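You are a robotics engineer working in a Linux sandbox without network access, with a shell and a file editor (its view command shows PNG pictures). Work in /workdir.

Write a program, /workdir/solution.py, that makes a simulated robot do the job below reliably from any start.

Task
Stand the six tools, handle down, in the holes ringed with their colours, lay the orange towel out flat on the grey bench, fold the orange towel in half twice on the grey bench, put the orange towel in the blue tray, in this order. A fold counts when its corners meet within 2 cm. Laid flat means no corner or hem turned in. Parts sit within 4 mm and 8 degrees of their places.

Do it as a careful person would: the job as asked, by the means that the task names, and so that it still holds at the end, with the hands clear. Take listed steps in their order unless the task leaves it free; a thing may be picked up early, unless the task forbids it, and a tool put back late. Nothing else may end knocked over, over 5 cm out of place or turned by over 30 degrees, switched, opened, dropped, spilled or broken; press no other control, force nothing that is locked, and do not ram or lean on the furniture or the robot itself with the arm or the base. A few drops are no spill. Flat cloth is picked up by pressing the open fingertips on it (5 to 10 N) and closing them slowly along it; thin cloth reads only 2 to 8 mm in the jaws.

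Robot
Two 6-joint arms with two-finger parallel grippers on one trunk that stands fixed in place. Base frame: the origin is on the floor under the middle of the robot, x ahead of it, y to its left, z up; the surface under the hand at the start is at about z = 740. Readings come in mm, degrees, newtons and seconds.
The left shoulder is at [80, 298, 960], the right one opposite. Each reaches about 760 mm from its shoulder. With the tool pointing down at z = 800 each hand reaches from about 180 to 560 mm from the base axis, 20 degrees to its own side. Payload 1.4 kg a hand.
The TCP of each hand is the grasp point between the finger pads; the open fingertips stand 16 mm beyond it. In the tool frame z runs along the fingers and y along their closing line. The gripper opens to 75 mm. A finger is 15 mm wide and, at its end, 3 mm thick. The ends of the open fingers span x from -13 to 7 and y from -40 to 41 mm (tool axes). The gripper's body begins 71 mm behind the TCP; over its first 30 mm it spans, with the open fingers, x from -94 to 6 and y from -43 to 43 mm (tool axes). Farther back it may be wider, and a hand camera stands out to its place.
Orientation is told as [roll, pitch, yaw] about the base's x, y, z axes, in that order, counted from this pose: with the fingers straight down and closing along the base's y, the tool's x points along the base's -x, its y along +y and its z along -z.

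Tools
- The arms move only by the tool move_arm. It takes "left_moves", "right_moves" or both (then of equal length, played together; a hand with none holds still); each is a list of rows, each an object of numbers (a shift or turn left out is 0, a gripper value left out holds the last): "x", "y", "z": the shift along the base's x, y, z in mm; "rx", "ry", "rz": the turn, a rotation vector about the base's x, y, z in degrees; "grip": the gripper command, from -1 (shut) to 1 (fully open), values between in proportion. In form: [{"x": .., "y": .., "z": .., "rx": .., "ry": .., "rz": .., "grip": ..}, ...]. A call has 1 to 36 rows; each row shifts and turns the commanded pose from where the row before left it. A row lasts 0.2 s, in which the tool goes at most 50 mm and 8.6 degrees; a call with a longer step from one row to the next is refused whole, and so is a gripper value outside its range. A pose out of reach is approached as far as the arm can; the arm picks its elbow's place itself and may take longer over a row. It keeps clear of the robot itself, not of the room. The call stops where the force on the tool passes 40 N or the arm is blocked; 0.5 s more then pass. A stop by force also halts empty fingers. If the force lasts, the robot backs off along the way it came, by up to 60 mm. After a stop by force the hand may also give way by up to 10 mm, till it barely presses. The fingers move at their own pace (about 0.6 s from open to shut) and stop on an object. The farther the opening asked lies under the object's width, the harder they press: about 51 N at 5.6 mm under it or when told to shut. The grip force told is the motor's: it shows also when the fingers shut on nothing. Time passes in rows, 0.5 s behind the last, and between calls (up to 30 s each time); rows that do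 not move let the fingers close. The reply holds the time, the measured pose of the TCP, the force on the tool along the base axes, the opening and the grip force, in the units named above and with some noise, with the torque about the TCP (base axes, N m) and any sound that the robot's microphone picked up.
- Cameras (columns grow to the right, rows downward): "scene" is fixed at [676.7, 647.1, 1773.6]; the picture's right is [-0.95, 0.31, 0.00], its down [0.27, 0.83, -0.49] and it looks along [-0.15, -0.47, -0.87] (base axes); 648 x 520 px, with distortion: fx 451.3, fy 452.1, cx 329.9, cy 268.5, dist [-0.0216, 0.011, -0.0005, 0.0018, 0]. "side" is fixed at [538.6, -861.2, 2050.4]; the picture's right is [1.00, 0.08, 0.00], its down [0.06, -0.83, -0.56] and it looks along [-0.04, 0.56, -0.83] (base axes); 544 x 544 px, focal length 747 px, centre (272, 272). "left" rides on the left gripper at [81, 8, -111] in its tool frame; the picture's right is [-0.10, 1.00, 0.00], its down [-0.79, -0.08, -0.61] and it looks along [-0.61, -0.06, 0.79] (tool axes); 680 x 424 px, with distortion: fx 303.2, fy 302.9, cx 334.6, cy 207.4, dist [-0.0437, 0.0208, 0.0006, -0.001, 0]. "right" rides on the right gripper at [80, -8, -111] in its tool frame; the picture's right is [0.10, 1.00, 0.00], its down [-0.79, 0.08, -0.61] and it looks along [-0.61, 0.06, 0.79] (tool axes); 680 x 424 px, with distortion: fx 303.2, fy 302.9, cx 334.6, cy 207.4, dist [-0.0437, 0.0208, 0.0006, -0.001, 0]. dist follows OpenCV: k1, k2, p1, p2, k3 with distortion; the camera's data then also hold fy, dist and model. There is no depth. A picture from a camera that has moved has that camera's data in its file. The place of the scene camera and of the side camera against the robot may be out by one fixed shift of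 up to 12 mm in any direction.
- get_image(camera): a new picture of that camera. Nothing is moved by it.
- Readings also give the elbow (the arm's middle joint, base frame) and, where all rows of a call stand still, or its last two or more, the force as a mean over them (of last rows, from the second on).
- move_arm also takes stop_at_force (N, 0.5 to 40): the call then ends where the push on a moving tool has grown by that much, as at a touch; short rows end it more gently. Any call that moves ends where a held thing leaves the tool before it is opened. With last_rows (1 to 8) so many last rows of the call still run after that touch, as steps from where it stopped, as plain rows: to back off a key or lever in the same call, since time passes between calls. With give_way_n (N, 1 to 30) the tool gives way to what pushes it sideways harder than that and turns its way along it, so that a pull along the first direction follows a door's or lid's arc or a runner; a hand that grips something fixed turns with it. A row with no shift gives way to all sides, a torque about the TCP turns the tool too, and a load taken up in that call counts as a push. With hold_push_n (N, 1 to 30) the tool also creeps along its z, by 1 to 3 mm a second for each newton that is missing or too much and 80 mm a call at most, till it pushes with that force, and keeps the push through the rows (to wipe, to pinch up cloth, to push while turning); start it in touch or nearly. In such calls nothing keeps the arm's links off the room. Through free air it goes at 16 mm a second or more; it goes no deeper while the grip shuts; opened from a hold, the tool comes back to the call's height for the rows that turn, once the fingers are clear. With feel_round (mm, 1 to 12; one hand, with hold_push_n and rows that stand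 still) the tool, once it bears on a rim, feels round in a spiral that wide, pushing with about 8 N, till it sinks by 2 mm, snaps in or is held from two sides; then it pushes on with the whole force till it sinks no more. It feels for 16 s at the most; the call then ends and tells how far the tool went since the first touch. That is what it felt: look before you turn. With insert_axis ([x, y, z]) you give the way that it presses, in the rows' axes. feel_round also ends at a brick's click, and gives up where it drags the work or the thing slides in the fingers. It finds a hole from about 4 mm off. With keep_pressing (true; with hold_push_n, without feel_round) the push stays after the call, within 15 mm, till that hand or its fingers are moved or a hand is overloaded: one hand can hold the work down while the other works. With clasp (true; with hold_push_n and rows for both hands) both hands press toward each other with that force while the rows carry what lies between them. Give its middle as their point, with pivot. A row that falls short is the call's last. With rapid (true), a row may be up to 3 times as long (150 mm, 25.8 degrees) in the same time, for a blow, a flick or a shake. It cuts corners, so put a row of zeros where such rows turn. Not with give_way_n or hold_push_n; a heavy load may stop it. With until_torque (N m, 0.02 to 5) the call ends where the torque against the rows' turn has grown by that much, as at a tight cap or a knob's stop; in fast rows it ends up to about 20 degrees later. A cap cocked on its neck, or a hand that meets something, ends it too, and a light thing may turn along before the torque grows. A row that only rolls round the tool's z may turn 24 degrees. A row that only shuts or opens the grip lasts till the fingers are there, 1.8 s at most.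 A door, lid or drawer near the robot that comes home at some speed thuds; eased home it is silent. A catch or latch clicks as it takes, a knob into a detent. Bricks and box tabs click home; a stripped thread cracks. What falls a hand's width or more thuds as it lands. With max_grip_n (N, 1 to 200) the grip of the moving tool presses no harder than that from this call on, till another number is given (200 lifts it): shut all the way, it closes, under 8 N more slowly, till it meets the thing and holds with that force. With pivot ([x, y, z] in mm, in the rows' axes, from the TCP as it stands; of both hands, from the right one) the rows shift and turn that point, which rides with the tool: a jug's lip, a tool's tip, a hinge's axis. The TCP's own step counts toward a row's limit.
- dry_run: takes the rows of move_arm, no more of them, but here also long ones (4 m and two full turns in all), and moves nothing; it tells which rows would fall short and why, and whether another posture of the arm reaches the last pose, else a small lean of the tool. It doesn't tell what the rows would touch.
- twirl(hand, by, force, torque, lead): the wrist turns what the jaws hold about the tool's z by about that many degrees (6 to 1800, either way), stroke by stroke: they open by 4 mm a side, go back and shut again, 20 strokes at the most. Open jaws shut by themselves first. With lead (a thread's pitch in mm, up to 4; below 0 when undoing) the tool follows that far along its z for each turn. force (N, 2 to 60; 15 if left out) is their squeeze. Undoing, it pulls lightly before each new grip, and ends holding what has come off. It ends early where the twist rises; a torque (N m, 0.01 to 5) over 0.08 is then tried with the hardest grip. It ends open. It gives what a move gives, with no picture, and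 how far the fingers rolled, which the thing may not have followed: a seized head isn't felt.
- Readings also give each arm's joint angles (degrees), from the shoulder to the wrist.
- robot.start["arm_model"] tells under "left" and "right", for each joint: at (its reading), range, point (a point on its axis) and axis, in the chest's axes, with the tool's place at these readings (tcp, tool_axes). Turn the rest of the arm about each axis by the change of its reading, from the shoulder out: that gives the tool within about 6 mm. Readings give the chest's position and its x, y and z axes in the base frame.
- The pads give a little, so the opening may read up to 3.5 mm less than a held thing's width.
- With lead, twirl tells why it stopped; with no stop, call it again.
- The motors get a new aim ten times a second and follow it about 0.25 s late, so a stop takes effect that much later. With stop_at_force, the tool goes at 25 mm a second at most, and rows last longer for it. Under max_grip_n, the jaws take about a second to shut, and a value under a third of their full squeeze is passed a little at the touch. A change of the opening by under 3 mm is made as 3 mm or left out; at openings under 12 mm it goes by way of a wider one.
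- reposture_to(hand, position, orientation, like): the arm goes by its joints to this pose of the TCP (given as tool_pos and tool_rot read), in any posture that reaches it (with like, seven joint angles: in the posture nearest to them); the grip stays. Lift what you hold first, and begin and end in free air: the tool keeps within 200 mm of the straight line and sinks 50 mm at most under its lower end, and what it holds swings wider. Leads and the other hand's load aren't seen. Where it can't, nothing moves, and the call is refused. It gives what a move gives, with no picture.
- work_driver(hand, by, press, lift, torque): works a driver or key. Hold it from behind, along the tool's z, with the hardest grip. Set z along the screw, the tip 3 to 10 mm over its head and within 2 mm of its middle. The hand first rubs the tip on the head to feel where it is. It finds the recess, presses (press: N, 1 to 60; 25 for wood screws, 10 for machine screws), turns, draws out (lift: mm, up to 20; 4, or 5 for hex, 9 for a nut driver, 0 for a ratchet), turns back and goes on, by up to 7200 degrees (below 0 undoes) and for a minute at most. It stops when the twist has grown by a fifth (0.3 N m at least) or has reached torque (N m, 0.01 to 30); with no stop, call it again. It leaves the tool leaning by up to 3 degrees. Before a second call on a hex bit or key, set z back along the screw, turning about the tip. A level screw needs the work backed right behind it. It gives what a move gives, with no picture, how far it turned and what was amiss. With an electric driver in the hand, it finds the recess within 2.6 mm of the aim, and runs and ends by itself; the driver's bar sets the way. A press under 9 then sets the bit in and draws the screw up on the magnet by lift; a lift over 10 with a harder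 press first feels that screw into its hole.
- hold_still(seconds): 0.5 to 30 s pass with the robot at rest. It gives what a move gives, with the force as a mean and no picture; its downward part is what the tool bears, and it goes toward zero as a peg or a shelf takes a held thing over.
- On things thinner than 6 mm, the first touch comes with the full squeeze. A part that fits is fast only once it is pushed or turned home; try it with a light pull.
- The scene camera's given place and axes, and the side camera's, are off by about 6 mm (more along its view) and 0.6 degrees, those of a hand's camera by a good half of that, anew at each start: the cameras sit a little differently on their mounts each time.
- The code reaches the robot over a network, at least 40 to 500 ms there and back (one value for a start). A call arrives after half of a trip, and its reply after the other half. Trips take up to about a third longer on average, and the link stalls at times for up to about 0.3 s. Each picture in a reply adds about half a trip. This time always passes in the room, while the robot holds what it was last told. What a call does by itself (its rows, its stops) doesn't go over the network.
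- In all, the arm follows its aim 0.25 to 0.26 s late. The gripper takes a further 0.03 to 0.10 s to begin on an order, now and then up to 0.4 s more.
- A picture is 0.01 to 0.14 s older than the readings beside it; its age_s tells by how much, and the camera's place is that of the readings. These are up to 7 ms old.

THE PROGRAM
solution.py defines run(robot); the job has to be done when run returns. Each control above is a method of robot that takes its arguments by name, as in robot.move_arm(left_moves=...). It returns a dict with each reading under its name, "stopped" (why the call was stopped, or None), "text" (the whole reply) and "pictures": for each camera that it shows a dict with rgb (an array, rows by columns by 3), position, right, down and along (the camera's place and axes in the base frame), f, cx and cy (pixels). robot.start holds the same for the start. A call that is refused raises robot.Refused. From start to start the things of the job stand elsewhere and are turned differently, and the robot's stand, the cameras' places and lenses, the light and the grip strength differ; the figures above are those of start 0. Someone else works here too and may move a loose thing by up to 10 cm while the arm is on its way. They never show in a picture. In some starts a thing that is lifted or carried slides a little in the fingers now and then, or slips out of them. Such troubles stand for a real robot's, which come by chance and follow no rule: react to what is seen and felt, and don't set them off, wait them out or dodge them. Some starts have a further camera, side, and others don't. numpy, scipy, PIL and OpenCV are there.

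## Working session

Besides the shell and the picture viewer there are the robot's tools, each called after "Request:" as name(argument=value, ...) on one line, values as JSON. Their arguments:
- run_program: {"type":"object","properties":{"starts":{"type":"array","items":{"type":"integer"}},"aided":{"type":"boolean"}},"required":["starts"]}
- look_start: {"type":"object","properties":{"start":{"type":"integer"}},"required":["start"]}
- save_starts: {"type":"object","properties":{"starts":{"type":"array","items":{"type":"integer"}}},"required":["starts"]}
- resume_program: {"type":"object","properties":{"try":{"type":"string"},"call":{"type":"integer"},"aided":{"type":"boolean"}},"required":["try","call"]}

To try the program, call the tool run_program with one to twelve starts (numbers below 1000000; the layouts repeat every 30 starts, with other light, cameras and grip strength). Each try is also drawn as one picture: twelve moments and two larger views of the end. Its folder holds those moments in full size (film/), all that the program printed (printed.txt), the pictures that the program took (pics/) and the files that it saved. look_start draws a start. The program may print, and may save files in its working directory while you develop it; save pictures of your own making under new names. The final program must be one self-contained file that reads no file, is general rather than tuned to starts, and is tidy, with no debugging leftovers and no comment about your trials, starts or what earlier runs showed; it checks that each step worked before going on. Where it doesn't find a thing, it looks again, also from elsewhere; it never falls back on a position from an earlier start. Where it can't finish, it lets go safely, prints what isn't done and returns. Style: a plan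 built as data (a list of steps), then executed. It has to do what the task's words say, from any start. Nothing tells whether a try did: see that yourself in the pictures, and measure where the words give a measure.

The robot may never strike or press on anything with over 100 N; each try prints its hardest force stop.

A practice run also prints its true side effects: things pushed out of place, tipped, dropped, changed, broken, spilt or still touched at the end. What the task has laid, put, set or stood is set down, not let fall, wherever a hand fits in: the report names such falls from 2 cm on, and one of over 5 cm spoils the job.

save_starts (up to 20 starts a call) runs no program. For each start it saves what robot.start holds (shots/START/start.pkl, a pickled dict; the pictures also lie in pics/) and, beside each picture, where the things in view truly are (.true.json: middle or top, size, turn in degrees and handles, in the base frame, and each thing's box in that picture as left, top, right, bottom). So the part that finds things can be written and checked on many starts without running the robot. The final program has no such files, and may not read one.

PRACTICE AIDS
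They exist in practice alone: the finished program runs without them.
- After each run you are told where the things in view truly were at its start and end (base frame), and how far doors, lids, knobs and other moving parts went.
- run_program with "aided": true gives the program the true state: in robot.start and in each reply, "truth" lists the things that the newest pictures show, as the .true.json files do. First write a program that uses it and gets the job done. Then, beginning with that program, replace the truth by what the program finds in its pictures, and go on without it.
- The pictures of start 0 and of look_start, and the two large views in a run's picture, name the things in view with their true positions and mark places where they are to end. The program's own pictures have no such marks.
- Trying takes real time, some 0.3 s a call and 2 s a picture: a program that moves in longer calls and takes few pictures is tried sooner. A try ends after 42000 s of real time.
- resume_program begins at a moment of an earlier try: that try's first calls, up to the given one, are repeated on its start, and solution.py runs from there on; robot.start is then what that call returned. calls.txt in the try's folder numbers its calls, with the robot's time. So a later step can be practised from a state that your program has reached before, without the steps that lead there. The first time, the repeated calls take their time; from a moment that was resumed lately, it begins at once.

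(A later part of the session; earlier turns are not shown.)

```bash
cd /workdir; cat dev/src/50_survey.py | sed -n 1,140p
```

```text
# ---------------------------------------------------------------- what stands on the bench

PLATFORM = (0, 0, 828), (168, 435, 35)  # middle and half size of the slab that the arms stand on
TRAY_HALF, TRAY_WALL, TRAY_TOP, TRAY_FLOOR = np.array([150.0, 120.0]), 6.0, 30.0, 4.0


def box_gap(points, centre, half):
    outside = abs(points - centre) - half
    return length(np.maximum(outside, 0)) + np.minimum(outside.max(-1), 0)


def tool_gap(points, handle):
    end, axis = handle
    s = np.clip((points - end) @ axis, 0, TOOL_LENGTH)
    return length(points - end - np.outer(s, axis)) - np.where(s > HANDLE_LENGTH + 15, HEAD_RADIUS, HANDLE_RADIUS)


def level_pose(xy, yaw):
    return at_height(xy, BENCH), rz(yaw)


class Fixture:
    """A rigid thing with a frame of its own, which pictures of its edges keep up to date."""
    middle = np.zeros(3)

    def __init__(self, pose):
        self.pose = pose

    @property
    def yaw(self):
        return heading(self.pose[1][:, 0])

    def to_base(self, points):
        return self.pose[0] + np.asarray(points, float) @ self.pose[1].T

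    def to_local(self, points):
        return (np.asarray(points, float) - self.pose[0]) @ self.pose[1]

    def placed(self, pose):
        return chain(self.pose, pose)

    def anchor(self, view, guesses=()):
        """The thing's frame as the view shows it, or None; it is sought where it was and at the guessed frames."""
        trials = [(self.pose, 3.0, 0.5, (6, 4, 3, 2)), (self.pose, 4.0, 0.5, (16, 10, 6, 4, 3, 2))]
        trials += [(guess, 12.0, 1.5, (12, 8, 5, 3, 2)) for guess in guesses]
        best = (None, None, 0, 0.0)
        for frame, shift, twist, reaches in trials:
            fit = fit_camera(view, chain(undo(frame), view.pose), np.repeat([shift, twist], 3), self.edges, reaches)
            best = max(best, fit, key=lambda f: f[2])
            if best[3] > 0.85:
                break
        pose, _, agree, share = best
        frame = chain(view.pose, undo(pose)) if agree >= 22 and share > 0.5 else None
        LOG('   anchor', type(self).__name__, view.name, agree, share, frame and frame[0] + frame[1] @ self.middle - self.to_base(self.middle))
        if frame and agree >= 50:
            R = rz(heading(frame[1][:, 0]))
            self.pose = frame[0] + (frame[1] - R) @ self.middle, R
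        return frame


class Board(Fixture):
    """The board: which tool belongs in which notch, and where the tools lie that do not stand yet."""

    def __init__(self, pose, notches):
        super().__init__(pose)
        self.notches = notches
        self.lying = {colour: self.in_notch(colour) for colour in COLOURS}

    def in_notch(self, colour):
        return np.array([NOTCH_X[self.notches[colour]], HANDLE_END_Y, NOTCH_Z]), np.array([0.0, -1.0, 0.0])

    def edges(self, eye):
        return board_edges(eye, self.lying)

    def gap(self, points, but=None):
        points = self.to_local(points)
        return np.min([box_gap(points, (0, 0, 0), (*BOARD_HALF, BOARD_TOP))] + [box_gap(points, (-40, y, 0), (130, 4, RAIL_TOP)) for y in RAIL_Y]
                      + [tool_gap(points, handle) for colour, handle in self.lying.items() if colour != but], axis=0)


class Stand(Fixture):
    """The stand, in the frame that the board has while the stand is at its place on it."""
    middle = np.array([STAND_X, 0.0, STAND_TOP])

    def __init__(self, pose, rings):
        super().__init__(pose)
        self.rings, self.filled = rings, set()

    def hole(self, colour):
        return hole_place(self.rings[colour])

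    def in_hole(self, colour):
        return self.hole(colour) - HOLE_DEPTH * UP, UP

    def edges(self, eye):
        return stand_edges(eye, self.rings)

    def gap(self, points):
        points = self.to_local(points)
        return np.min([box_gap(points, (STAND_X, 0, 0), (*STAND_HALF, STAND_TOP))] + [tool_gap(points, self.in_hole(c)) for c in self.filled], axis=0)


class Tray(Fixture):
    """The tray, in a frame on the bench under its middle, x along its length."""

    @property
    def corners(self):
        return rectangle(self.pose[0], self.yaw, TRAY_HALF)

    def gap(self, points):
        points = self.to_local(points)
        wall = abs(box_gap(points[:, :2], 0, TRAY_HALF - TRAY_WALL / 2)) - TRAY_WALL / 2
        return np.maximum(wall, points[:, 2] - TRAY_TOP)


class Scene:
    """The robot and all that is known about the bench."""

    def __init__(self, robot):
        self.rig = Rig(robot)
        self.board = self.stand = self.tray = None
        self.workplace = np.array([260.0, 0.0])  # the middle of the flat towel's near hem
        self.tray_moved = np.zeros(3)  # the shift and turn that the robot has given the tray
        self.towel = None  # its corners, while it lies flat or folded
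        self.pickups = 0  # how often it was taken up as a heap
        self.holds = {}  # for each hand with cloth, its axes while the cloth runs from it along the base's x

    def gap(self, points, but=None):
        """How far each point is from the rigid things on the bench."""
        return np.min([self.board.gap(points, but)] + [thing.gap(points) for thing in (self.stand, self.tray) if thing and thing is not but], axis=0)

    def clearance(self, points, but=None):
        """The least distance of these points from the bench and the rigid things on it."""
        return min(points[:, 2].min() - BENCH, self.gap(points, but).min())

    def room(self, arm, pose, opening, other=None, but=None):
        """The least distance of an arm from the things, the robot and the other arm; the fingertips may touch the bench."""
        centres, radii = body_of(arm.side, pose, opening)
```

```bash
cd /workdir; sed -n 140,175p dev/src/50_survey.py; grep -n "def rest_pose" -A28 dev/src/*.py; python3 dev/s2.py 068 2>&1 | tail -50; grep -h -E "VARIANT|BEFORE|  held|  down|END" runs/07[4-9]*/log.txt runs/08[0-2]*/log.txt | cut -c1-260
```

```text
        centres, radii = body_of(arm.side, pose, opening)
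        gaps = np.minimum(self.gap(centres, but), box_gap(centres, *PLATFORM))
        behind_tips = (centres - pose[0]) @ pose[1][:, 2] < -20
        room = min((gaps - radii).min(), centres[behind_tips, 2].min() - BENCH)
        if other is not None:
            others, sizes = body_of(-arm.side, other, 45)
            apart = cdist(centres, others) - radii[:, None] - sizes
            room = min(room, apart.min() - 6, apart[1:4].min() - 20, apart[:, 1:4].min() - 20)
        return room


# ---------------------------------------------------------------- finding the board and calibrating on it

def viewing_pose(arm, target, distance, yaw, roll=0.0):
    """A hand pose that shows the target in the free upper half of the picture, as nearly from above as the arm allows."""
    for lean in range(0, 70, 4):
        R = hand_axes(yaw, lean, roll)
        pose = target - distance * R @ unit([-0.43, 0, 0.9]) - R @ arm.mount()[0], R
        if arm.slack(pose) > 6 and pose[0][0] > 200 and pose[0][2] > BENCH + 120:
            return pose
    return None


def sight_board(view, board, stand):
    """The camera's pose against the untouched board from this picture alone, with its information matrix, or None."""
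    marks = {c: np.array([end + s * axis for s in np.linspace(8, HANDLE_LENGTH - 8, 8)] + [stand.hole(c) + 10 * along(a) for a in range(0, 360, 60)])
             for c, (end, axis) in board.lying.items() if c != 'black'}
    pose = align_colours(view, chain(undo(board.pose), view.pose), marks)
    for spread, reaches in (((10.0, 1.5), (8, 5, 3) if view.name in SIDES else (4, 3)), ((30.0, 4.0), (3, 2))):
        pose, information, agree, share = fit_camera(view, pose, np.repeat(spread, 3), lambda eye: np.hstack([board.edges(eye), stand.edges(eye)]), reaches)
    LOG('  sight', view.name, agree, share)
    return (pose, information) if agree > 70 and share > 0.7 else None


def calibrate(rig, place, sightings, fingertips):
    """Fits the board's place, the arms' errors and the fixed cameras to all sightings of the board at once."""
dev/src/50_survey.py:206:def rest_pose(arm):
dev/src/50_survey.py-207-    """Raised at its own side, out of the cameras' and the other arm's way."""
dev/src/50_survey.py-208-    return np.array([260.0, 400.0 * arm.side, 1020.0]), hand_axes(25 * arm.side, 20)
dev/src/50_survey.py-209-
dev/src/50_survey.py-210-
dev/src/50_survey.py-211-def look_at(rig, arm, target, distance, swerve=0.0):
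dev/src/50_survey.py-212-    """A picture of the target from above by this hand, or None if it is out of the arm's range."""
dev/src/50_survey.py-213-    pose = viewing_pose(arm, target, distance, heading(target - arm_base(arm.side)) + swerve)
dev/src/50_survey.py-214-    if pose is None:
dev/src/50_survey.py-215-        return None
dev/src/50_survey.py-216-    rig.move({arm: [raised(arm.pose, max(pose[0][2] - arm.pose[0][2], 0)), (at_height(pose[0], max(pose[0][2], BENCH + 215)), pose[1])]}, straight=False, rest=4)
dev/src/50_survey.py-217-    return rig.look(arm.name)
dev/src/50_survey.py-218-
dev/src/50_survey.py-219-
dev/src/50_survey.py-220-def withdraw(rig):
dev/src/50_survey.py-221-    """Raises both hands and takes them to their rest."""
dev/src/50_survey.py-222-    rig.move({arm: [raised(arm.pose, max(BENCH + 215 - arm.pose[0][2], 0))] for arm in rig.arms.values()}, rest=0)
dev/src/50_survey.py-223-    rig.move({arm: [rest_pose(arm)] for arm in rig.arms.values()}, straight=False, rest=3)
dev/src/50_survey.py-224-
dev/src/50_survey.py-225-
dev/src/50_survey.py-226-# Looks at the board by each hand: the place along it, the distance, the hand's heading and its roll.
dev/src/50_survey.py-227-SURVEY_SHOTS = {'left': ((-20, 330, 0, 0), (20, 260, -45, 10), (60, 250, 30, -12), (-60, 260, 85, 0), (10, 250, 70, -25), (0, 280, 110, 15)),
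dev/src/50_survey.py-228-                'right': ((-20, 430, 55, 0), (30, 380, 25, 20), (0, 380, 95, -10), (-30, 420, 75, 15), (0, 400, 45, -15), (20, 330, 65, 5))}
dev/src/50_survey.py-229-
dev/src/50_survey.py-230-
dev/src/50_survey.py-231-def locate_board(rig):
dev/src/50_survey.py-232-    """The rough frame of the board, from the fixed cameras and, if need be, from several places of the left hand."""
dev/src/50_survey.py-233-    views = [rig.look(name) for name in list(rig.fixed) + ['left']]
dev/src/50_survey.py-234-    for xy in ((430, 280), (430, 80), (560, 400), None):
FOLD 1
068:90  D held L[21,-24] 5.4 R[22,24] 4.5 miss L[1,-2] R[2,-1] gap 238>250 | down A[-40,4,22] B[-34,27,52] | end A[0,4,14] B[2,11,10]
068:92  D held L[24,-25] 3.5 R[19,24] 4.4 miss L[1,-1] R[1,0] gap 234>241 | down A[-38,-2,39] B[-31,44,50] | end A[-2,10,6] B[12,19,4]
068:95  D held L[22,-23] 4.3 R[20,26] 4.5 miss L[0,-1] R[4,-1] gap 233>246 | down A[-44,7,17] B[-36,15,20] | end A[-16,8,24] B[9,16,20]
068:96  D held L[24,-23] 4.2 R[20,26] 3.6 miss L[0,-1] R[2,1] gap 237>244 | down A[-37,-1,40] B[-32,46,49] | end A[0,13,6] B[17,24,3]
068:97  D held L[22,-24] 5.5 R[21,23] 4.1 miss L[1,-3] R[1,1] gap 239>248 | down A[-40,10,25] B[-36,32,34] | end A[1,14,14] B[16,21,7]
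068:99  D held L[18,-26] 3.9 R[22,19] 4.7 miss L[1,-1] R[2,1] gap 245>252 | down A[-39,7,23] B[-35,31,55] | end A[0,9,14] B[14,20,3]
068:100  D held L[23,-23] 3.7 R[17,24] 4.1 miss L[0,-2] R[-1,0] gap 233>242 | down A[-35,1,38] B[-25,33,43] | end A[-2,12,9] B[11,14,5]
068:104  N held L[23,-19] 4.3 R[23,23] 3.2 miss L[0,-2] R[1,1] gap 246>255 | down A[-36,8,45] B[-34,31,42] | end A[-2,14,5] B[8,20,9]
068:105  N held L[21,-22] 4.2 R[25,22] 4.8 miss L[1,-1] R[-2,1] gap 240>254 | down A[-38,7,20] B[-32,18,47] | end A[-2,6,13] B[4,13,10]
068:107  D held L[22,-24] 6.1 R[23,22] 3.6 miss L[1,0] R[1,0] gap 243>248 | down A[-41,5,29] B[-36,24,36] | end A[-2,7,8] B[0,12,11]
068:109  D held L[20,-22] 6.8 R[25,20] 3.4 miss L[0,-2] R[0,1] gap 233>249 | down A[-40,6,26] B[-37,31,49] | end A[-1,10,12] B[2,13,10]
FOLD 2
068:90  D held L[34,-27] 7.7 R[28,25] 8.6 miss L[-1,-1] R[1,2] gap 148>156 | down B2[-20,11,49] B1[-24,14,39] | end A2[5,0] B2[8,-1,16] B1[-13,-5,21]
068:92  D held L[34,-26] 7.5 R[28,22] 4.4 miss L[-1,-1] R[1,1] gap 135>143 | down B2[-17,7,49] B1[-19,16,41] | end A2[11,2] B2[16,-2,18] B1[5,13,24]
068:96  D held L[32,-23] 8.0 R[26,22] 5.4 miss L[-1,-2] R[0,1] gap 152>160 | down B2[-15,9,31] B1[-13,20,37] | end A2[15,-2] B2[-4,5,21] B1[2,20,25]
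068:97  D held L[32,-25] 8.7 R[32,24] 4.1 miss L[-2,-1] R[1,2] gap 137>145 | down B2[-16,2,45] B1[-20,11,32] | end A2[14,0] B2[14,-3,18] B1[-5,15,28]
068:99  D held L[28,-23] 8.2 R[27,20] 3.9 miss L[1,-2] R[1,0] gap 147>155 | down B2[-16,2,52] B1[-22,10,34] | end A2[8,-1] B2[22,1,17] B1[5,14,25]
068:100  D held L[35,-25] 8.9 R[30,24] 7.6 miss L[-1,-1] R[2,1] gap 138>146 | down B2[-25,13,37] B1[-23,15,30] | end A2[11,2] B2[5,4,24] B1[-3,10,24]
068:107  D held L[33,-24] 8.6 R[34,27] 6.5 miss L[0,-1] R[0,1] gap 134>142 | down B2[-21,12,41] B1[-26,11,23] | end A2[6,1] B2[30,0,10] B1[-11,7,22]
068:109  D held L[32,-25] 11.8 R[32,24] 7.4 miss L[0,-1] R[2,1] gap 141>149 | down B2[-16,4,46] B1[-19,6,41] | end A2[10,0] B2[14,-1,16] B1[-1,3,22]
 374.1 #198 VARIANT 74 /workdir/runs/074_start107 {'follow': 27, 'depth': 40, 'ends': {'left': (-32, 1, 0), 'right': (-32, -1, 0)}}
 374.1 #198 BEFORE | [[537.0,-150.0,743.0],[544.0,-148.0,748.0],[243.0,-118.0,743.0],[255.0,-120.0,750.0]]
 388.2 #206   held [ 34.1 -25.9   3.3] 4.7 [32.8 26.4  3.5] 6.5 | [[533.0,-151.0,743.0],[540.0,-149.0,748.0],[276.0,-116.0,747.0],[277.0,-113.0,763.0]]
 402.7 #216   down [447.4  23.7] [-0.3 -1.2 21.5] 4.0 [ 421.  -115.8] [ 0.4  1.7 22. ] 4.3 gap 133.98 141.99 | [[457.0,-150.0,743.0],[463.0,-149.0,748.0],[422.0,-143.0,766.0],[427.0,-138.0,780.0]]
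 407.4 #219 END A2 B2 B1 [[6, 2], [42, 2], [-22, 5]] [ 3  7  6 21] max 64.07
 374.1 #198 VARIANT 75 /workdir/runs/075_start107 {'follow': 35, 'depth': 42, 'ends': {'left': (-34, 1, 0), 'right': (-34, -1, 0)}}
 374.1 #198 BEFORE | [[537.0,-150.0,743.0],[544.0,-148.0,748.0],[243.0,-118.0,743.0],[255.0,-120.0,750.0]]
 386.9 #205   held [ 38.2 -24.1   2.9] 9.7 [38.1 26.6  3.3] 7.6 | [[536.0,-150.0,743.0],[543.0,-149.0,748.0],[281.0,-115.0,749.0],[283.0,-113.0,764.0]]
 401.8 #215   down [438.5  30.4] [ 1.9 -2.3 23.7] 9.4 [ 426.7 -112.5] [ 1.5  1.7 23. ] 4.3 gap 135.33 143.33 | [[468.0,-145.0,743.0],[476.0,-142.0,746.0],[430.0,-140.0,770.0],[435.0,-136.0,782.0]]
 406.1 #218 END A2 B2 B1 [[8, 2], [13, 4], [-24, 5]] [ 3  7 38 26] max 37.01
 374.1 #198 VARIANT 76 /workdir/runs/076_start107 {'follow': 27, 'depth': 42, 'force': 14, 'ends': {'left': (-32, 1, 0), 'right': (-32, -1, 0)}}
 374.1 #198 BEFORE | [[537.0,-150.0,743.0],[544.0,-148.0,748.0],[243.0,-118.0,743.0],[255.0,-120.0,750.0]]
 388.8 #206   held [ 35.2 -21.    2.1] 9.4 [36.  24.3  2.8] 8.3 | [[535.0,-150.0,743.0],[542.0,-148.0,748.0],[278.0,-118.0,748.0],[281.0,-114.0,764.0]]
 403.9 #216   down [441.7  51.4] [-0.2 -2.6 23.2] 6.1 [427.4 -97. ] [ 0.8  2.7 23.6] 4.3 gap 141.1 149.11 | [[461.0,-129.0,743.0],[468.0,-127.0,747.0],[431.0,-123.0,771.0],[437.0,-119.0,785.0]]
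 408.4 #219 END A2 B2 B1 [[7, 1], [3, 0], [-13, 6]] [ 3  7 19 25] max 20.62
 374.1 #198 VARIANT 77 /workdir/runs/077_start107 {'follow': 27, 'depth': 42, 'tilt': -12, 'ends': {'left': (-32, 1, 0), 'right': (-32, -1, 0)}}
 374.1 #198 BEFORE | [[537.0,-150.0,743.0],[544.0,-148.0,748.0],[243.0,-118.0,743.0],[255.0,-120.0,750.0]]
 387.0 #205   held [ 30.  -28.2   2.7] 6.1 [36.  28.6  2.8] 6.8 | [[516.0,-152.0,743.0],[526.0,-151.0,748.0],[278.0,-102.0,750.0],[275.0,-111.0,765.0]]
 402.2 #215   down [447.2  39.4] [ 1.1 -2.5 24.9] 4.3 [435.2 -98. ] [ 1.6  1.5 22.2] 4.3 gap 129.95 137.95 | [[462.0,-136.0,743.0],[472.0,-135.0,747.0],[441.0,-114.0,771.0],[445.0,-123.0,786.0]]
 406.6 #218 END A2 B2 B1 [[10, 1], [12, 6], [-10, 11]] [ 3  7 19 25] max 22.56
 374.1 #198 VARIANT 78 /workdir/runs/078_start107 {'follow': 27, 'depth': 50, 'ends': {'left': (-38, 1, 0), 'right': (-38, -1, 0)}}
 374.1 #198 BEFORE | [[537.0,-150.0,743.0],[544.0,-148.0,748.0],[243.0,-118.0,743.0],[255.0,-120.0,750.0]]
 388.2 #206   held [ 42.9 -25.    3.2] 10.4 [41.4 25.   2.9] 7.2 | [[534.0,-150.0,743.0],[541.0,-149.0,748.0],[281.0,-116.0,746.0],[285.0,-117.0,779.0]]
 403.2 #216   down [425.8  32.8] [ 0.7 -1.8 23.4] 7.6 [ 419.6 -111.8] [-0.7  0.4 23.2] 6.8 gap 136.72 144.75 | [[460.0,-148.0,743.0],[468.0,-146.0,747.0],[417.0,-138.0,769.0],[429.0,-140.0,799.0]]
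 407.8 #219 END A2 B2 B1 [[8, 2], [11, 5], [-2, 5]] [ 3  7 21 25] max 13.0
 374.1 #198 VARIANT 79 /workdir/runs/079_start107 {'release': ((22, 0), (26, 14), (62, 14), (66, 80))}
 374.1 #198 BEFORE | [[537.0,-150.0,743.0],[544.0,-148.0,748.0],[243.0,-118.0,743.0],[255.0,-120.0,750.0]]
 386.9 #205   held [ 42.1 -24.5   3.4] 10.4 [43.1 28.   2.9] 7.2 | [[531.0,-151.0,743.0],[539.0,-150.0,748.0],[284.0,-113.0,748.0],[285.0,-112.0,780.0]]
 400.8 #214   down [433.6  37.3] [ 0.7 -0.5 21.9] 7.2 [ 429.1 -104.5] [-0.7  0.2 23.3] 6.8 gap 133.94 141.95 | [[475.0,-140.0,743.0],[483.0,-138.0,747.0],[427.0,-132.0,770.0],[438.0,-131.0,801.0]]
 411.7 #220 END ok True
 411.7 #220 END A2 B2 B1 [[8, 2], [11, 5], [-6, 5]] [ 3  7 22 27] max 17.0
 453.4 #238 END tray A2 B2 B1 [[11, 1], [19, 6], [0, 4]] [ 7 11 27 37] max 20.1
 374.1 #198 VARIANT 80 /workdir/runs/080_start107 {'opening': 64, 'depth': 56, 'follow': 29, 'ends': {'left': (-42, 1, 0), 'right': (-42, -1, 0)}}
 374.1 #198 BEFORE | [[537.0,-150.0,743.0],[544.0,-148.0,748.0],[243.0,-118.0,743.0],[255.0,-120.0,750.0]]
 387.0 #205   held [ 44.8 -24.8   4.2] 10.8 [43.9 25.4  3. ] 7.9 | [[532.0,-150.0,743.0],[539.0,-149.0,747.0],[282.0,-114.0,749.0],[287.0,-104.0,781.0]]
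 402.2 #215   down [430.2  32.9] [-0.8 -0.9 21.8] 9.0 [ 412.6 -110.4] [ 0.7  1.1 23.5] 6.5 gap 136.37 144.37 | [[460.0,-147.0,743.0],[463.0,-147.0,748.0],[411.0,-135.0,771.0],[424.0,-123.0,802.0]]
 410.5 #221 END ok False
 410.5 #221 END A2 B2 B1 [[4, 0], [11, 5], [-7, 3]] [ 3  8 20 25] max 18.11
 453.0 #239 END tray A2 B2 B1 [[7, -1], [16, 7], [-4, 3]] [ 7 12 29 37] max 20.0
 374.1 #198 VARIANT 81 /workdir/runs/081_start107 {'opening': 64, 'depth': 56, 'follow': 29, 'ends': {'left': (-42, 1, 0), 'right': (-42, -1, 0)}, 'release': ((22, 0), (26, 14), (62, 14), (66, 80))}
 374.1 #198 BEFORE | [[537.0,-150.0,743.0],[544.0,-148.0,748.0],[243.0,-118.0,743.0],[255.0,-120.0,750.0]]
 388.2 #206   held [ 45.1 -24.5   5.1] 10.4 [44.2 26.8  2.9] 7.6 | [[531.0,-150.0,743.0],[539.0,-149.0,748.0],[283.0,-115.0,747.0],[286.0,-114.0,780.0]]
 403.3 #216   down [419.2  42.1] [ 0.5 -0.8 20.7] 7.9 [ 419.6 -101.1] [ 0.1  1.5 23.5] 6.8 gap 135.19 143.2 | [[467.0,-137.0,743.0],[475.0,-134.0,747.0],[418.0,-128.0,769.0],[429.0,-126.0,801.0]]
 412.5 #222 END ok True
 412.5 #222 END A2 B2 B1 [[8, 3], [10, 6], [-7, 5]] [ 3  7 21 26] max 17.03
 451.8 #238 END tray A2 B2 B1 [[11, 1], [17, 12], [4, 6]] [ 7 10 27 33] max 20.62
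 374.1 #198 VARIANT 82 /workdir/runs/082_start107 {'opening': 54, 'depth': 45, 'ends': {'left': (-32, 1, 0), 'right': (-32, -1, 0)}, 'release': ((22, 0), (26, 14), (62, 14), (66, 80))}
 374.1 #198 BEFORE | [[537.0,-150.0,743.0],[544.0,-148.0,748.0],[243.0,-118.0,743.0],[255.0,-120.0,750.0]]
 389.9 #207   held [ 38.6 -24.4   2.8] 9.4 [36.1 24.9  3.7] 6.8 | [[535.0,-150.0,743.0],[543.0,-148.0,748.0],[278.0,-116.0,747.0],[278.0,-115.0,764.0]]
 405.2 #217   down [453.6  41.4] [-1.6 -1.  21.6] 6.1 [ 435.9 -102.7] [ 0.6  0.5 23. ] 4.0 gap 137.16 145.17 | [[470.0,-137.0,743.0],[477.0,-136.0,747.0],[439.0,-130.0,767.0],[444.0,-129.0,785.0]]
 414.9 #223 END ok False
 414.9 #223 END A2 B2 B1 [[8, 1], [5, 2], [-17, 5]] [ 3  7 18 23] max 25.32
 455.0 #240 END tray A2 B2 B1 [[14, -1], [16, 3], [-2, -1]] [ 7  9 24 33] max 18.03
```

```bash
cd /workdir; for s in 123 125 138; do echo == $s; awk '/STEP fold the towel in half again/{p=1} p{print} /DONE fold the towel in half again/{p=0}' runs/083_start$s/log.txt | grep -E "corner|held|apex|before|down|GAPS|DONE" | cut -c1-250; done
```

```text
== 123
 647.3 #359   corner left 0 [257.2  35.7] [-2.5 -5.9] [80.  0.  0. 88.] 1.0
 647.3 #360   corner right 1 [ 240.2 -151. ] [-0.3  1.2] [88. 88.  0.  0.] 1.0
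 656.8 #365   held [ 41.5 -24.4   5.6] 11.2 [39.3 23.3  1.6] 7.0 | [[537.0,-171.0,748.0],[543.0,-175.0,755.0],[288.0,-144.0,756.0],[289.0,-139.0,778.0]]
 660.1 #367   apex left 9.5 [[461.0, -203.0], [485.0, 8.0]] [[-11.0, -20.0], [-7.0, -15.0]] [  0. 144. 216.   0.] 0.9 lack [0.8 1. ] | [[463,-182,756],[259,-139,884],[257,-143,862],[458,-177,748]] 0.38
 660.1 #368   apex right 6.6 [[454.0, -198.0], [478.0, 4.0]] [[-11.0, -15.0], [-7.0, -20.0]] [  0.   0. 192. 136.] 0.84 lack [0.3 0.5] | [[463,-182,756],[259,-139,884],[257,-143,862],[458,-177,748]] 0.38
 664.6 #371   corner left 3 [470.  20.] [-11.6  13.7] [ 0.  0. 96. 16.] 1.0
 664.6 #371   corner right 2 [ 467.8 -180.8] [10.  20.1] [ 0. 96. 64.  0.] 1.0
 668.0 #372   before [-6.5 -2.5 22.6] 9.5 [ 0.5  2.6 23.7] 6.6 | [[486.0,-171.0,747.0],[492.0,-175.0,754.0],[443.0,-168.0,782.0],[450.0,-164.0,803.0]]
 671.7 #375   down [441.7 -16.7] [ 0.  -0.4 23.4] 9.5 [ 432.1 -158.3] [ 1.1  0.9 24. ] 6.6 gap 139.73 141.96 | [[487.0,-173.0,746.0],[493.0,-177.0,754.0],[443.0,-170.0,781.0],[450.0,-165.0,803.0]]
 679.9 #382   GAPS [31.6] | [[487.0,-173.0,744.0],[493.0,-177.0,750.0],[465.0,-177.0,773.0],[496.0,-181.0,761.0]]
 679.9 #382 NOT DONE fold the towel in half again open 0.27 top 773.0 pairs [ 5. 28.  7. 31. 12. 22.] by height [[0, 0, 744], [6, -4, 750], [9, -8, 761], [-22, -4, 773]] tray ([573.0, -388.0, 755.0], -90.0) | [[487.0,-173.0,744.0],[493.0,-177.0,750.0
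1020.5 #550   corner left 0 [262.2  40.8] [1.1 1.8] [96.  0.  0. 88.] 1.0
1020.5 #551   corner right 1 [ 247.  -157.6] [ 0.8 -0.4] [96. 88.  0.  0.] 1.0
1031.3 #557   held [ 40.  -24.6   5.9] 12.1 [47.6 26.7  2.3] 6.6 | [[548.0,-164.0,743.0],[554.0,-158.0,753.0],[306.0,-149.0,754.0],[304.0,-145.0,753.0]]
1034.8 #559   apex left 8.6 [[469.0, -168.0], [474.0, 19.0]] [[-3.0, 1.0], [-12.0, -2.0]] [  8. 144. 200.   0.] 0.88 lack [0.6 0.9] | [[462,-168,743],[265,-150,857],[263,-146,857],[469,-161,753]] 0.37
1034.8 #560   apex right 6.6 [[462.0, -157.0], [468.0, 28.0]] [[-3.0, 12.0], [-11.0, 7.0]] [  8.  80. 216. 128.] 0.82 lack [1.  0.1] | [[462,-168,743],[265,-150,857],[263,-146,856],[469,-161,753]] 0.37
1039.2 #563   corner left 3 [469.7  32.1] [-1.5  8.6] [  0.   0. 104.  88.] 1.0
1039.2 #563   corner right 2 [ 457.  -170.1] [-8.4 -7.7] [ 0. 72. 88.  0.] 0.96
1042.6 #564   before [-1.1 -4.7 27.5] 7.7 [-0.5  2.7 23. ] 6.6 | [[470.0,-171.0,743.0],[477.0,-163.0,754.0],[431.0,-159.0,776.0],[429.0,-155.0,776.0]]
1045.1 #566   down [431.8   5.7] [-1.3 -1.5 23.4] 7.7 [ 419.7 -147.3] [ 0.3  1.2 23.1] 6.6 gap 148.01 153.51 | [[470.0,-171.0,743.0],[477.0,-164.0,754.0],[432.0,-160.0,776.0],[429.0,-156.0,776.0]]
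1054.7 #573   GAPS [11.6] | [[471.0,-170.0,743.0],[478.0,-163.0,751.0],[467.0,-168.0,771.0],[479.0,-161.0,766.0]]
1054.7 #573 DONE fold the towel in half again open 0.26 top 784.0 pairs [ 4. 12. 10. 14. 12.  2.] by height [[0, 0, 743], [7, 7, 751], [8, 9, 766], [-4, 2, 771]] tray ([573.0, -388.0, 755.0], -90.0) | [[471.0,-170.0,743.0],[478.0,-163.0,751.0],[467.0
== 125
1043.6 #562   corner left 0 [266.2  41.3] [-0.5 -0.9] [88.  0.  0. 88.] 1.0
1043.6 #563   corner right 1 [ 238.5 -143.3] [ 0.4 -0.5] [96. 88.  0.  0.] 1.0
1051.7 #567   held [ 45.7 -24.7   4.2] 12.5 [43.2 23.9  2.1] 9.0 | [[529.0,-169.0,743.0],[533.0,-156.0,755.0],[278.0,-137.0,751.0],[280.0,-142.0,781.0]]
1055.3 #569   apex left 10.2 [[451.0, -182.0], [488.0, 28.0]] [[-7.0, 13.0], [-5.0, 9.0]] [  8. 144. 168.   0.] 0.92 lack [0.6 0.5] | [[439,-175,743],[238,-137,850],[242,-142,881],[445,-163,755]] 0.38
1055.3 #570   apex right 7.0 [[447.0, -194.0], [487.0, 17.0]] [[-10.0, 0.0], [-5.0, -2.0]] [  0.   0. 192. 144.] 0.9 lack [1.  0.9] | [[439,-175,743],[238,-137,850],[242,-142,881],[445,-163,755]] 0.38
1059.7 #573   corner left 3 [484.5  15.9] [-3.1 -6.2] [ 0.  0. 88. 64.] 1.0
1059.7 #573   corner right 2 [ 441.3 -187.5] [-7.5  0.3] [ 0. 80. 72.  0.] 0.93
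1062.8 #574   before [-1.9 -3.2 23. ] 9.9 [-4.1 -0.5 22.3] 7.0 | [[449.0,-178.0,743.0],[455.0,-166.0,755.0],[399.0,-171.0,771.0],[412.0,-178.0,801.0]]
1066.4 #577   down [440.2 -19.7] [-1.3 -0.2 23. ] 9.9 [ 407.4 -162. ] [-0.1  0.5 21.9] 7.0 gap 138.05 146.06 | [[455.0,-175.0,743.0],[461.0,-163.0,754.0],[403.0,-170.0,769.0],[415.0,-177.0,800.0]]
1076.4 #584   GAPS [16.3] | [[455.0,-175.0,743.0],[462.0,-164.0,749.0],[444.0,-183.0,761.0],[457.0,-187.0,752.0]]
1076.4 #584 DONE fold the towel in half again open 0.28 top 780.0 pairs [14. 12. 13. 14. 26. 24.] by height [[0, 0, 743], [7, 11, 749], [2, -12, 752], [-11, -8, 761]] tray ([283.0, -377.0, 755.0], -89.0) | [[455.0,-175.0,743.0],[462.0,-164.0,749.0],[
== 138
 757.3 #446   corner left 0 [237.6  23.8] [-2.  -7.4] [80.  0.  0. 96.] 1.0
 757.3 #447   corner right 1 [ 257.1 -157.3] [-0.5  1.6] [88. 88.  0.  0.] 1.0
 765.1 #451   held [ 42.9 -25.8   6.4] 12.0 [54.7 26.9  4.8] 4.8 | [[549.0,-140.0,743.0],[561.0,-140.0,746.0],[308.0,-143.0,750.0],[311.0,-157.0,763.0]]
 768.3 #453   apex left 11.2 [[501.0, -154.0], [474.0, 55.0]] [[-5.0, -6.0], [-12.0, -6.0]] [  0. 128. 168.   0.] 0.85 lack [1.9 0.9] | [[478,-145,743],[278,-147,852],[282,-161,865],[490,-145,746]] 0.39
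 768.3 #454   apex right 4.8 [[495.0, -153.0], [469.0, 54.0]] [[-3.0, -5.0], [-9.0, -6.0]] [  0.   0. 208. 136.] 0.92 lack [0.9 1. ] | [[478,-145,743],[278,-147,852],[282,-161,865],[490,-145,746]] 0.39
 772.7 #457   corner left 3 [459.9  51.1] [-11.5  -3.3] [ 0.  0. 88.  8.] 1.0
 772.7 #457   corner right 2 [ 502.1 -129.6] [ 4.3 23.9] [ 0. 96. 64.  0.] 1.0
 775.7 #458   before [ 0.6 -2.8 27.1] 11.6 [ 4.9 -1.  22.8] 4.8 | [[493.0,-139.0,743.0],[506.0,-138.0,746.0],[466.0,-137.0,770.0],[473.0,-150.0,780.0]]
 779.1 #461   down [438.4  21.2] [-0.  -0.  23.2] 11.6 [ 461.6 -112.6] [-0.3  0.3 23.4] 4.6 gap 130.21 135.79 | [[493.0,-139.0,743.0],[506.0,-137.0,746.0],[462.0,-135.0,770.0],[469.0,-148.0,781.0]]
 788.3 #468   GAPS [20.6] | [[494.0,-138.0,743.0],[507.0,-137.0,746.0],[484.0,-137.0,774.0],[504.0,-148.0,752.0]]
 788.3 #468 NOT DONE fold the towel in half again open 0.28 top 781.0 pairs [10. 14. 13. 23. 23. 11.] by height [[0, 0, 743], [13, 1, 746], [10, -10, 752], [-10, 1, 774]] tray ([562.0, -407.0, 755.0], -92.0) | [[494.0,-138.0,743.0],[507.0,-137.0,746.
1079.3 #625   corner left 0 [241.5  36.9] [-0.2 -0.7] [88.  0.  0. 88.] 1.0
1079.3 #626   corner right 1 [ 260.4 -159.7] [-0.7  1.4] [88. 88.  0.  0.] 1.0
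1088.3 #631   held [ 43.7 -26.1   7.3] 11.6 [39.8 23.6  1.7] 7.4 | [[546.0,-148.0,743.0],[553.0,-147.0,748.0],[295.0,-155.0,745.0],[296.0,-151.0,779.0]]
1091.5 #633   apex left 9.3 [[486.0, -153.0], [470.0, 63.0]] [[-9.0, -12.0], [-5.0, 1.0]] [ 24. 144. 224.  40.] 0.82 lack [0.6 0.9] | [[477,-155,748],[270,-155,887],[269,-160,852],[470,-156,743]] 0.37
1091.5 #634   apex right 6.8 [[484.0, -163.0], [466.0, 42.0]] [[-6.0, -21.0], [-5.0, -19.0]] [  8.   0. 192. 128.] 0.78 lack [0.7 0.5] | [[477,-155,748],[270,-155,886],[269,-160,852],[470,-156,743]] 0.37
1095.6 #637   corner left 3 [459.8  56.4] [-8.   3.8] [ 0.  0. 96. 80.] 1.0
1095.6 #637   corner right 2 [ 488.1 -143.1] [ 2.8 14.9] [ 0. 96. 72.  0.] 1.0
1098.6 #638   before [ 3.  -1.2 24.6] 9.3 [ 0.6  0.2 24.5] 6.8 | [[481.0,-155.0,743.0],[488.0,-153.0,748.0],[448.0,-156.0,770.0],[457.0,-151.0,803.0]]
1102.0 #641   down [425.4  24.2] [ 2.2 -1.  24.2] 9.3 [ 448.7 -127.8] [ 0.9  0.3 24.6] 6.8 gap 147.8 153.78 | [[481.0,-155.0,743.0],[488.0,-153.0,748.0],[448.0,-156.0,770.0],[457.0,-150.0,803.0]]
1109.8 #648   GAPS [16.6] | [[481.0,-155.0,743.0],[488.0,-153.0,748.0],[491.0,-155.0,764.0],[505.0,-148.0,757.0]]
1109.8 #648 DONE fold the towel in half again open 0.27 top 778.0 pairs [18.  4.  7. 16. 25. 10.] by height [[0, 0, 743], [7, 2, 748], [24, 7, 757], [10, 0, 764]] tray ([562.0, -407.0, 755.0], -92.0) | [[481.0,-155.0,743.0],[488.0,-153.0,748.0],[491.
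```

```bash
cd /workdir; cat dev/pick.py; ls runs/083_start123 | grep -E "near|hover" | head -30; python3 dev/pick.py 083 near:-1 right 2 1.0 2>&1 | tail -3
```

```text
exec(open('/workdir/dev/env.py').read())
# usage: pick.py run tag[:k] camera cols scale [starts...]   one view per start
import glob
run,tag,cam,cols,scale=sys.argv[1:6]
k=0
if ':' in tag: tag,k=tag.split(':'); k=int(k)
dirs=sorted(glob.glob(f'/workdir/runs/{run}_start*'),key=lambda d:int(d.split('start')[-1]))
if len(sys.argv)>6: dirs=[f'/workdir/runs/{run}_start{s}' for s in sys.argv[6:]]
ims=[]
for d in dirs:
    fs=sorted(glob.glob(d+f'/d*_{tag}.pkl'))
    if not fs or k>=len(fs): continue
    vs=[v for v in load(fs[k]) if v.name in cam.split(',') or cam=='any']
    for v in vs:
        im=v.rgb[...,::-1].copy()
        if os.environ.get('TINT'):
            im[v.free==0]=(im[v.free==0]*0.6+[50,0,50]).astype(np.uint8)
            cv2.drawContours(im,cv2.findContours(v.towel.astype(np.uint8),cv2.RETR_LIST,1)[0],-1,(0,255,0),1)
        if v.name in SIDES: im=cv2.rotate(im,cv2.ROTATE_180)
        elif os.environ.get('CROP'):
            c=v.project(np.array([[450,-50,760.]]))[0].astype(int); r=int(os.environ['CROP'])
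            im=cv2.resize(im[max(c[1]-r,0):c[1]+r,max(c[0]-r,0):c[0]+r],(420,420),interpolation=cv2.INTER_CUBIC)
        im=np.ascontiguousarray(im)
        cv2.putText(im,d.split('start')[-1],(5,28),0,1,(0,255,255),2)
        ims.append(im)
mont(ims,'/workdir/dev/m.png',int(cols),float(scale))
d030_hover.pkl
d031_hover.pkl
d034_near.pkl
d037_hover.pkl
d038_hover.pkl
d041_near.pkl
d057_hover.pkl
d058_hover.pkl
d061_near.pkl
d064_hover.pkl
d065_hover.pkl
d068_near.pkl
d070_hover.pkl
```

```bash
cd /workdir; TINT=1 python3 dev/pick.py 083 near:-1 right,left 2 1.0 123 125 138 2>&1 | tail -3
```

```text
(no output)
```

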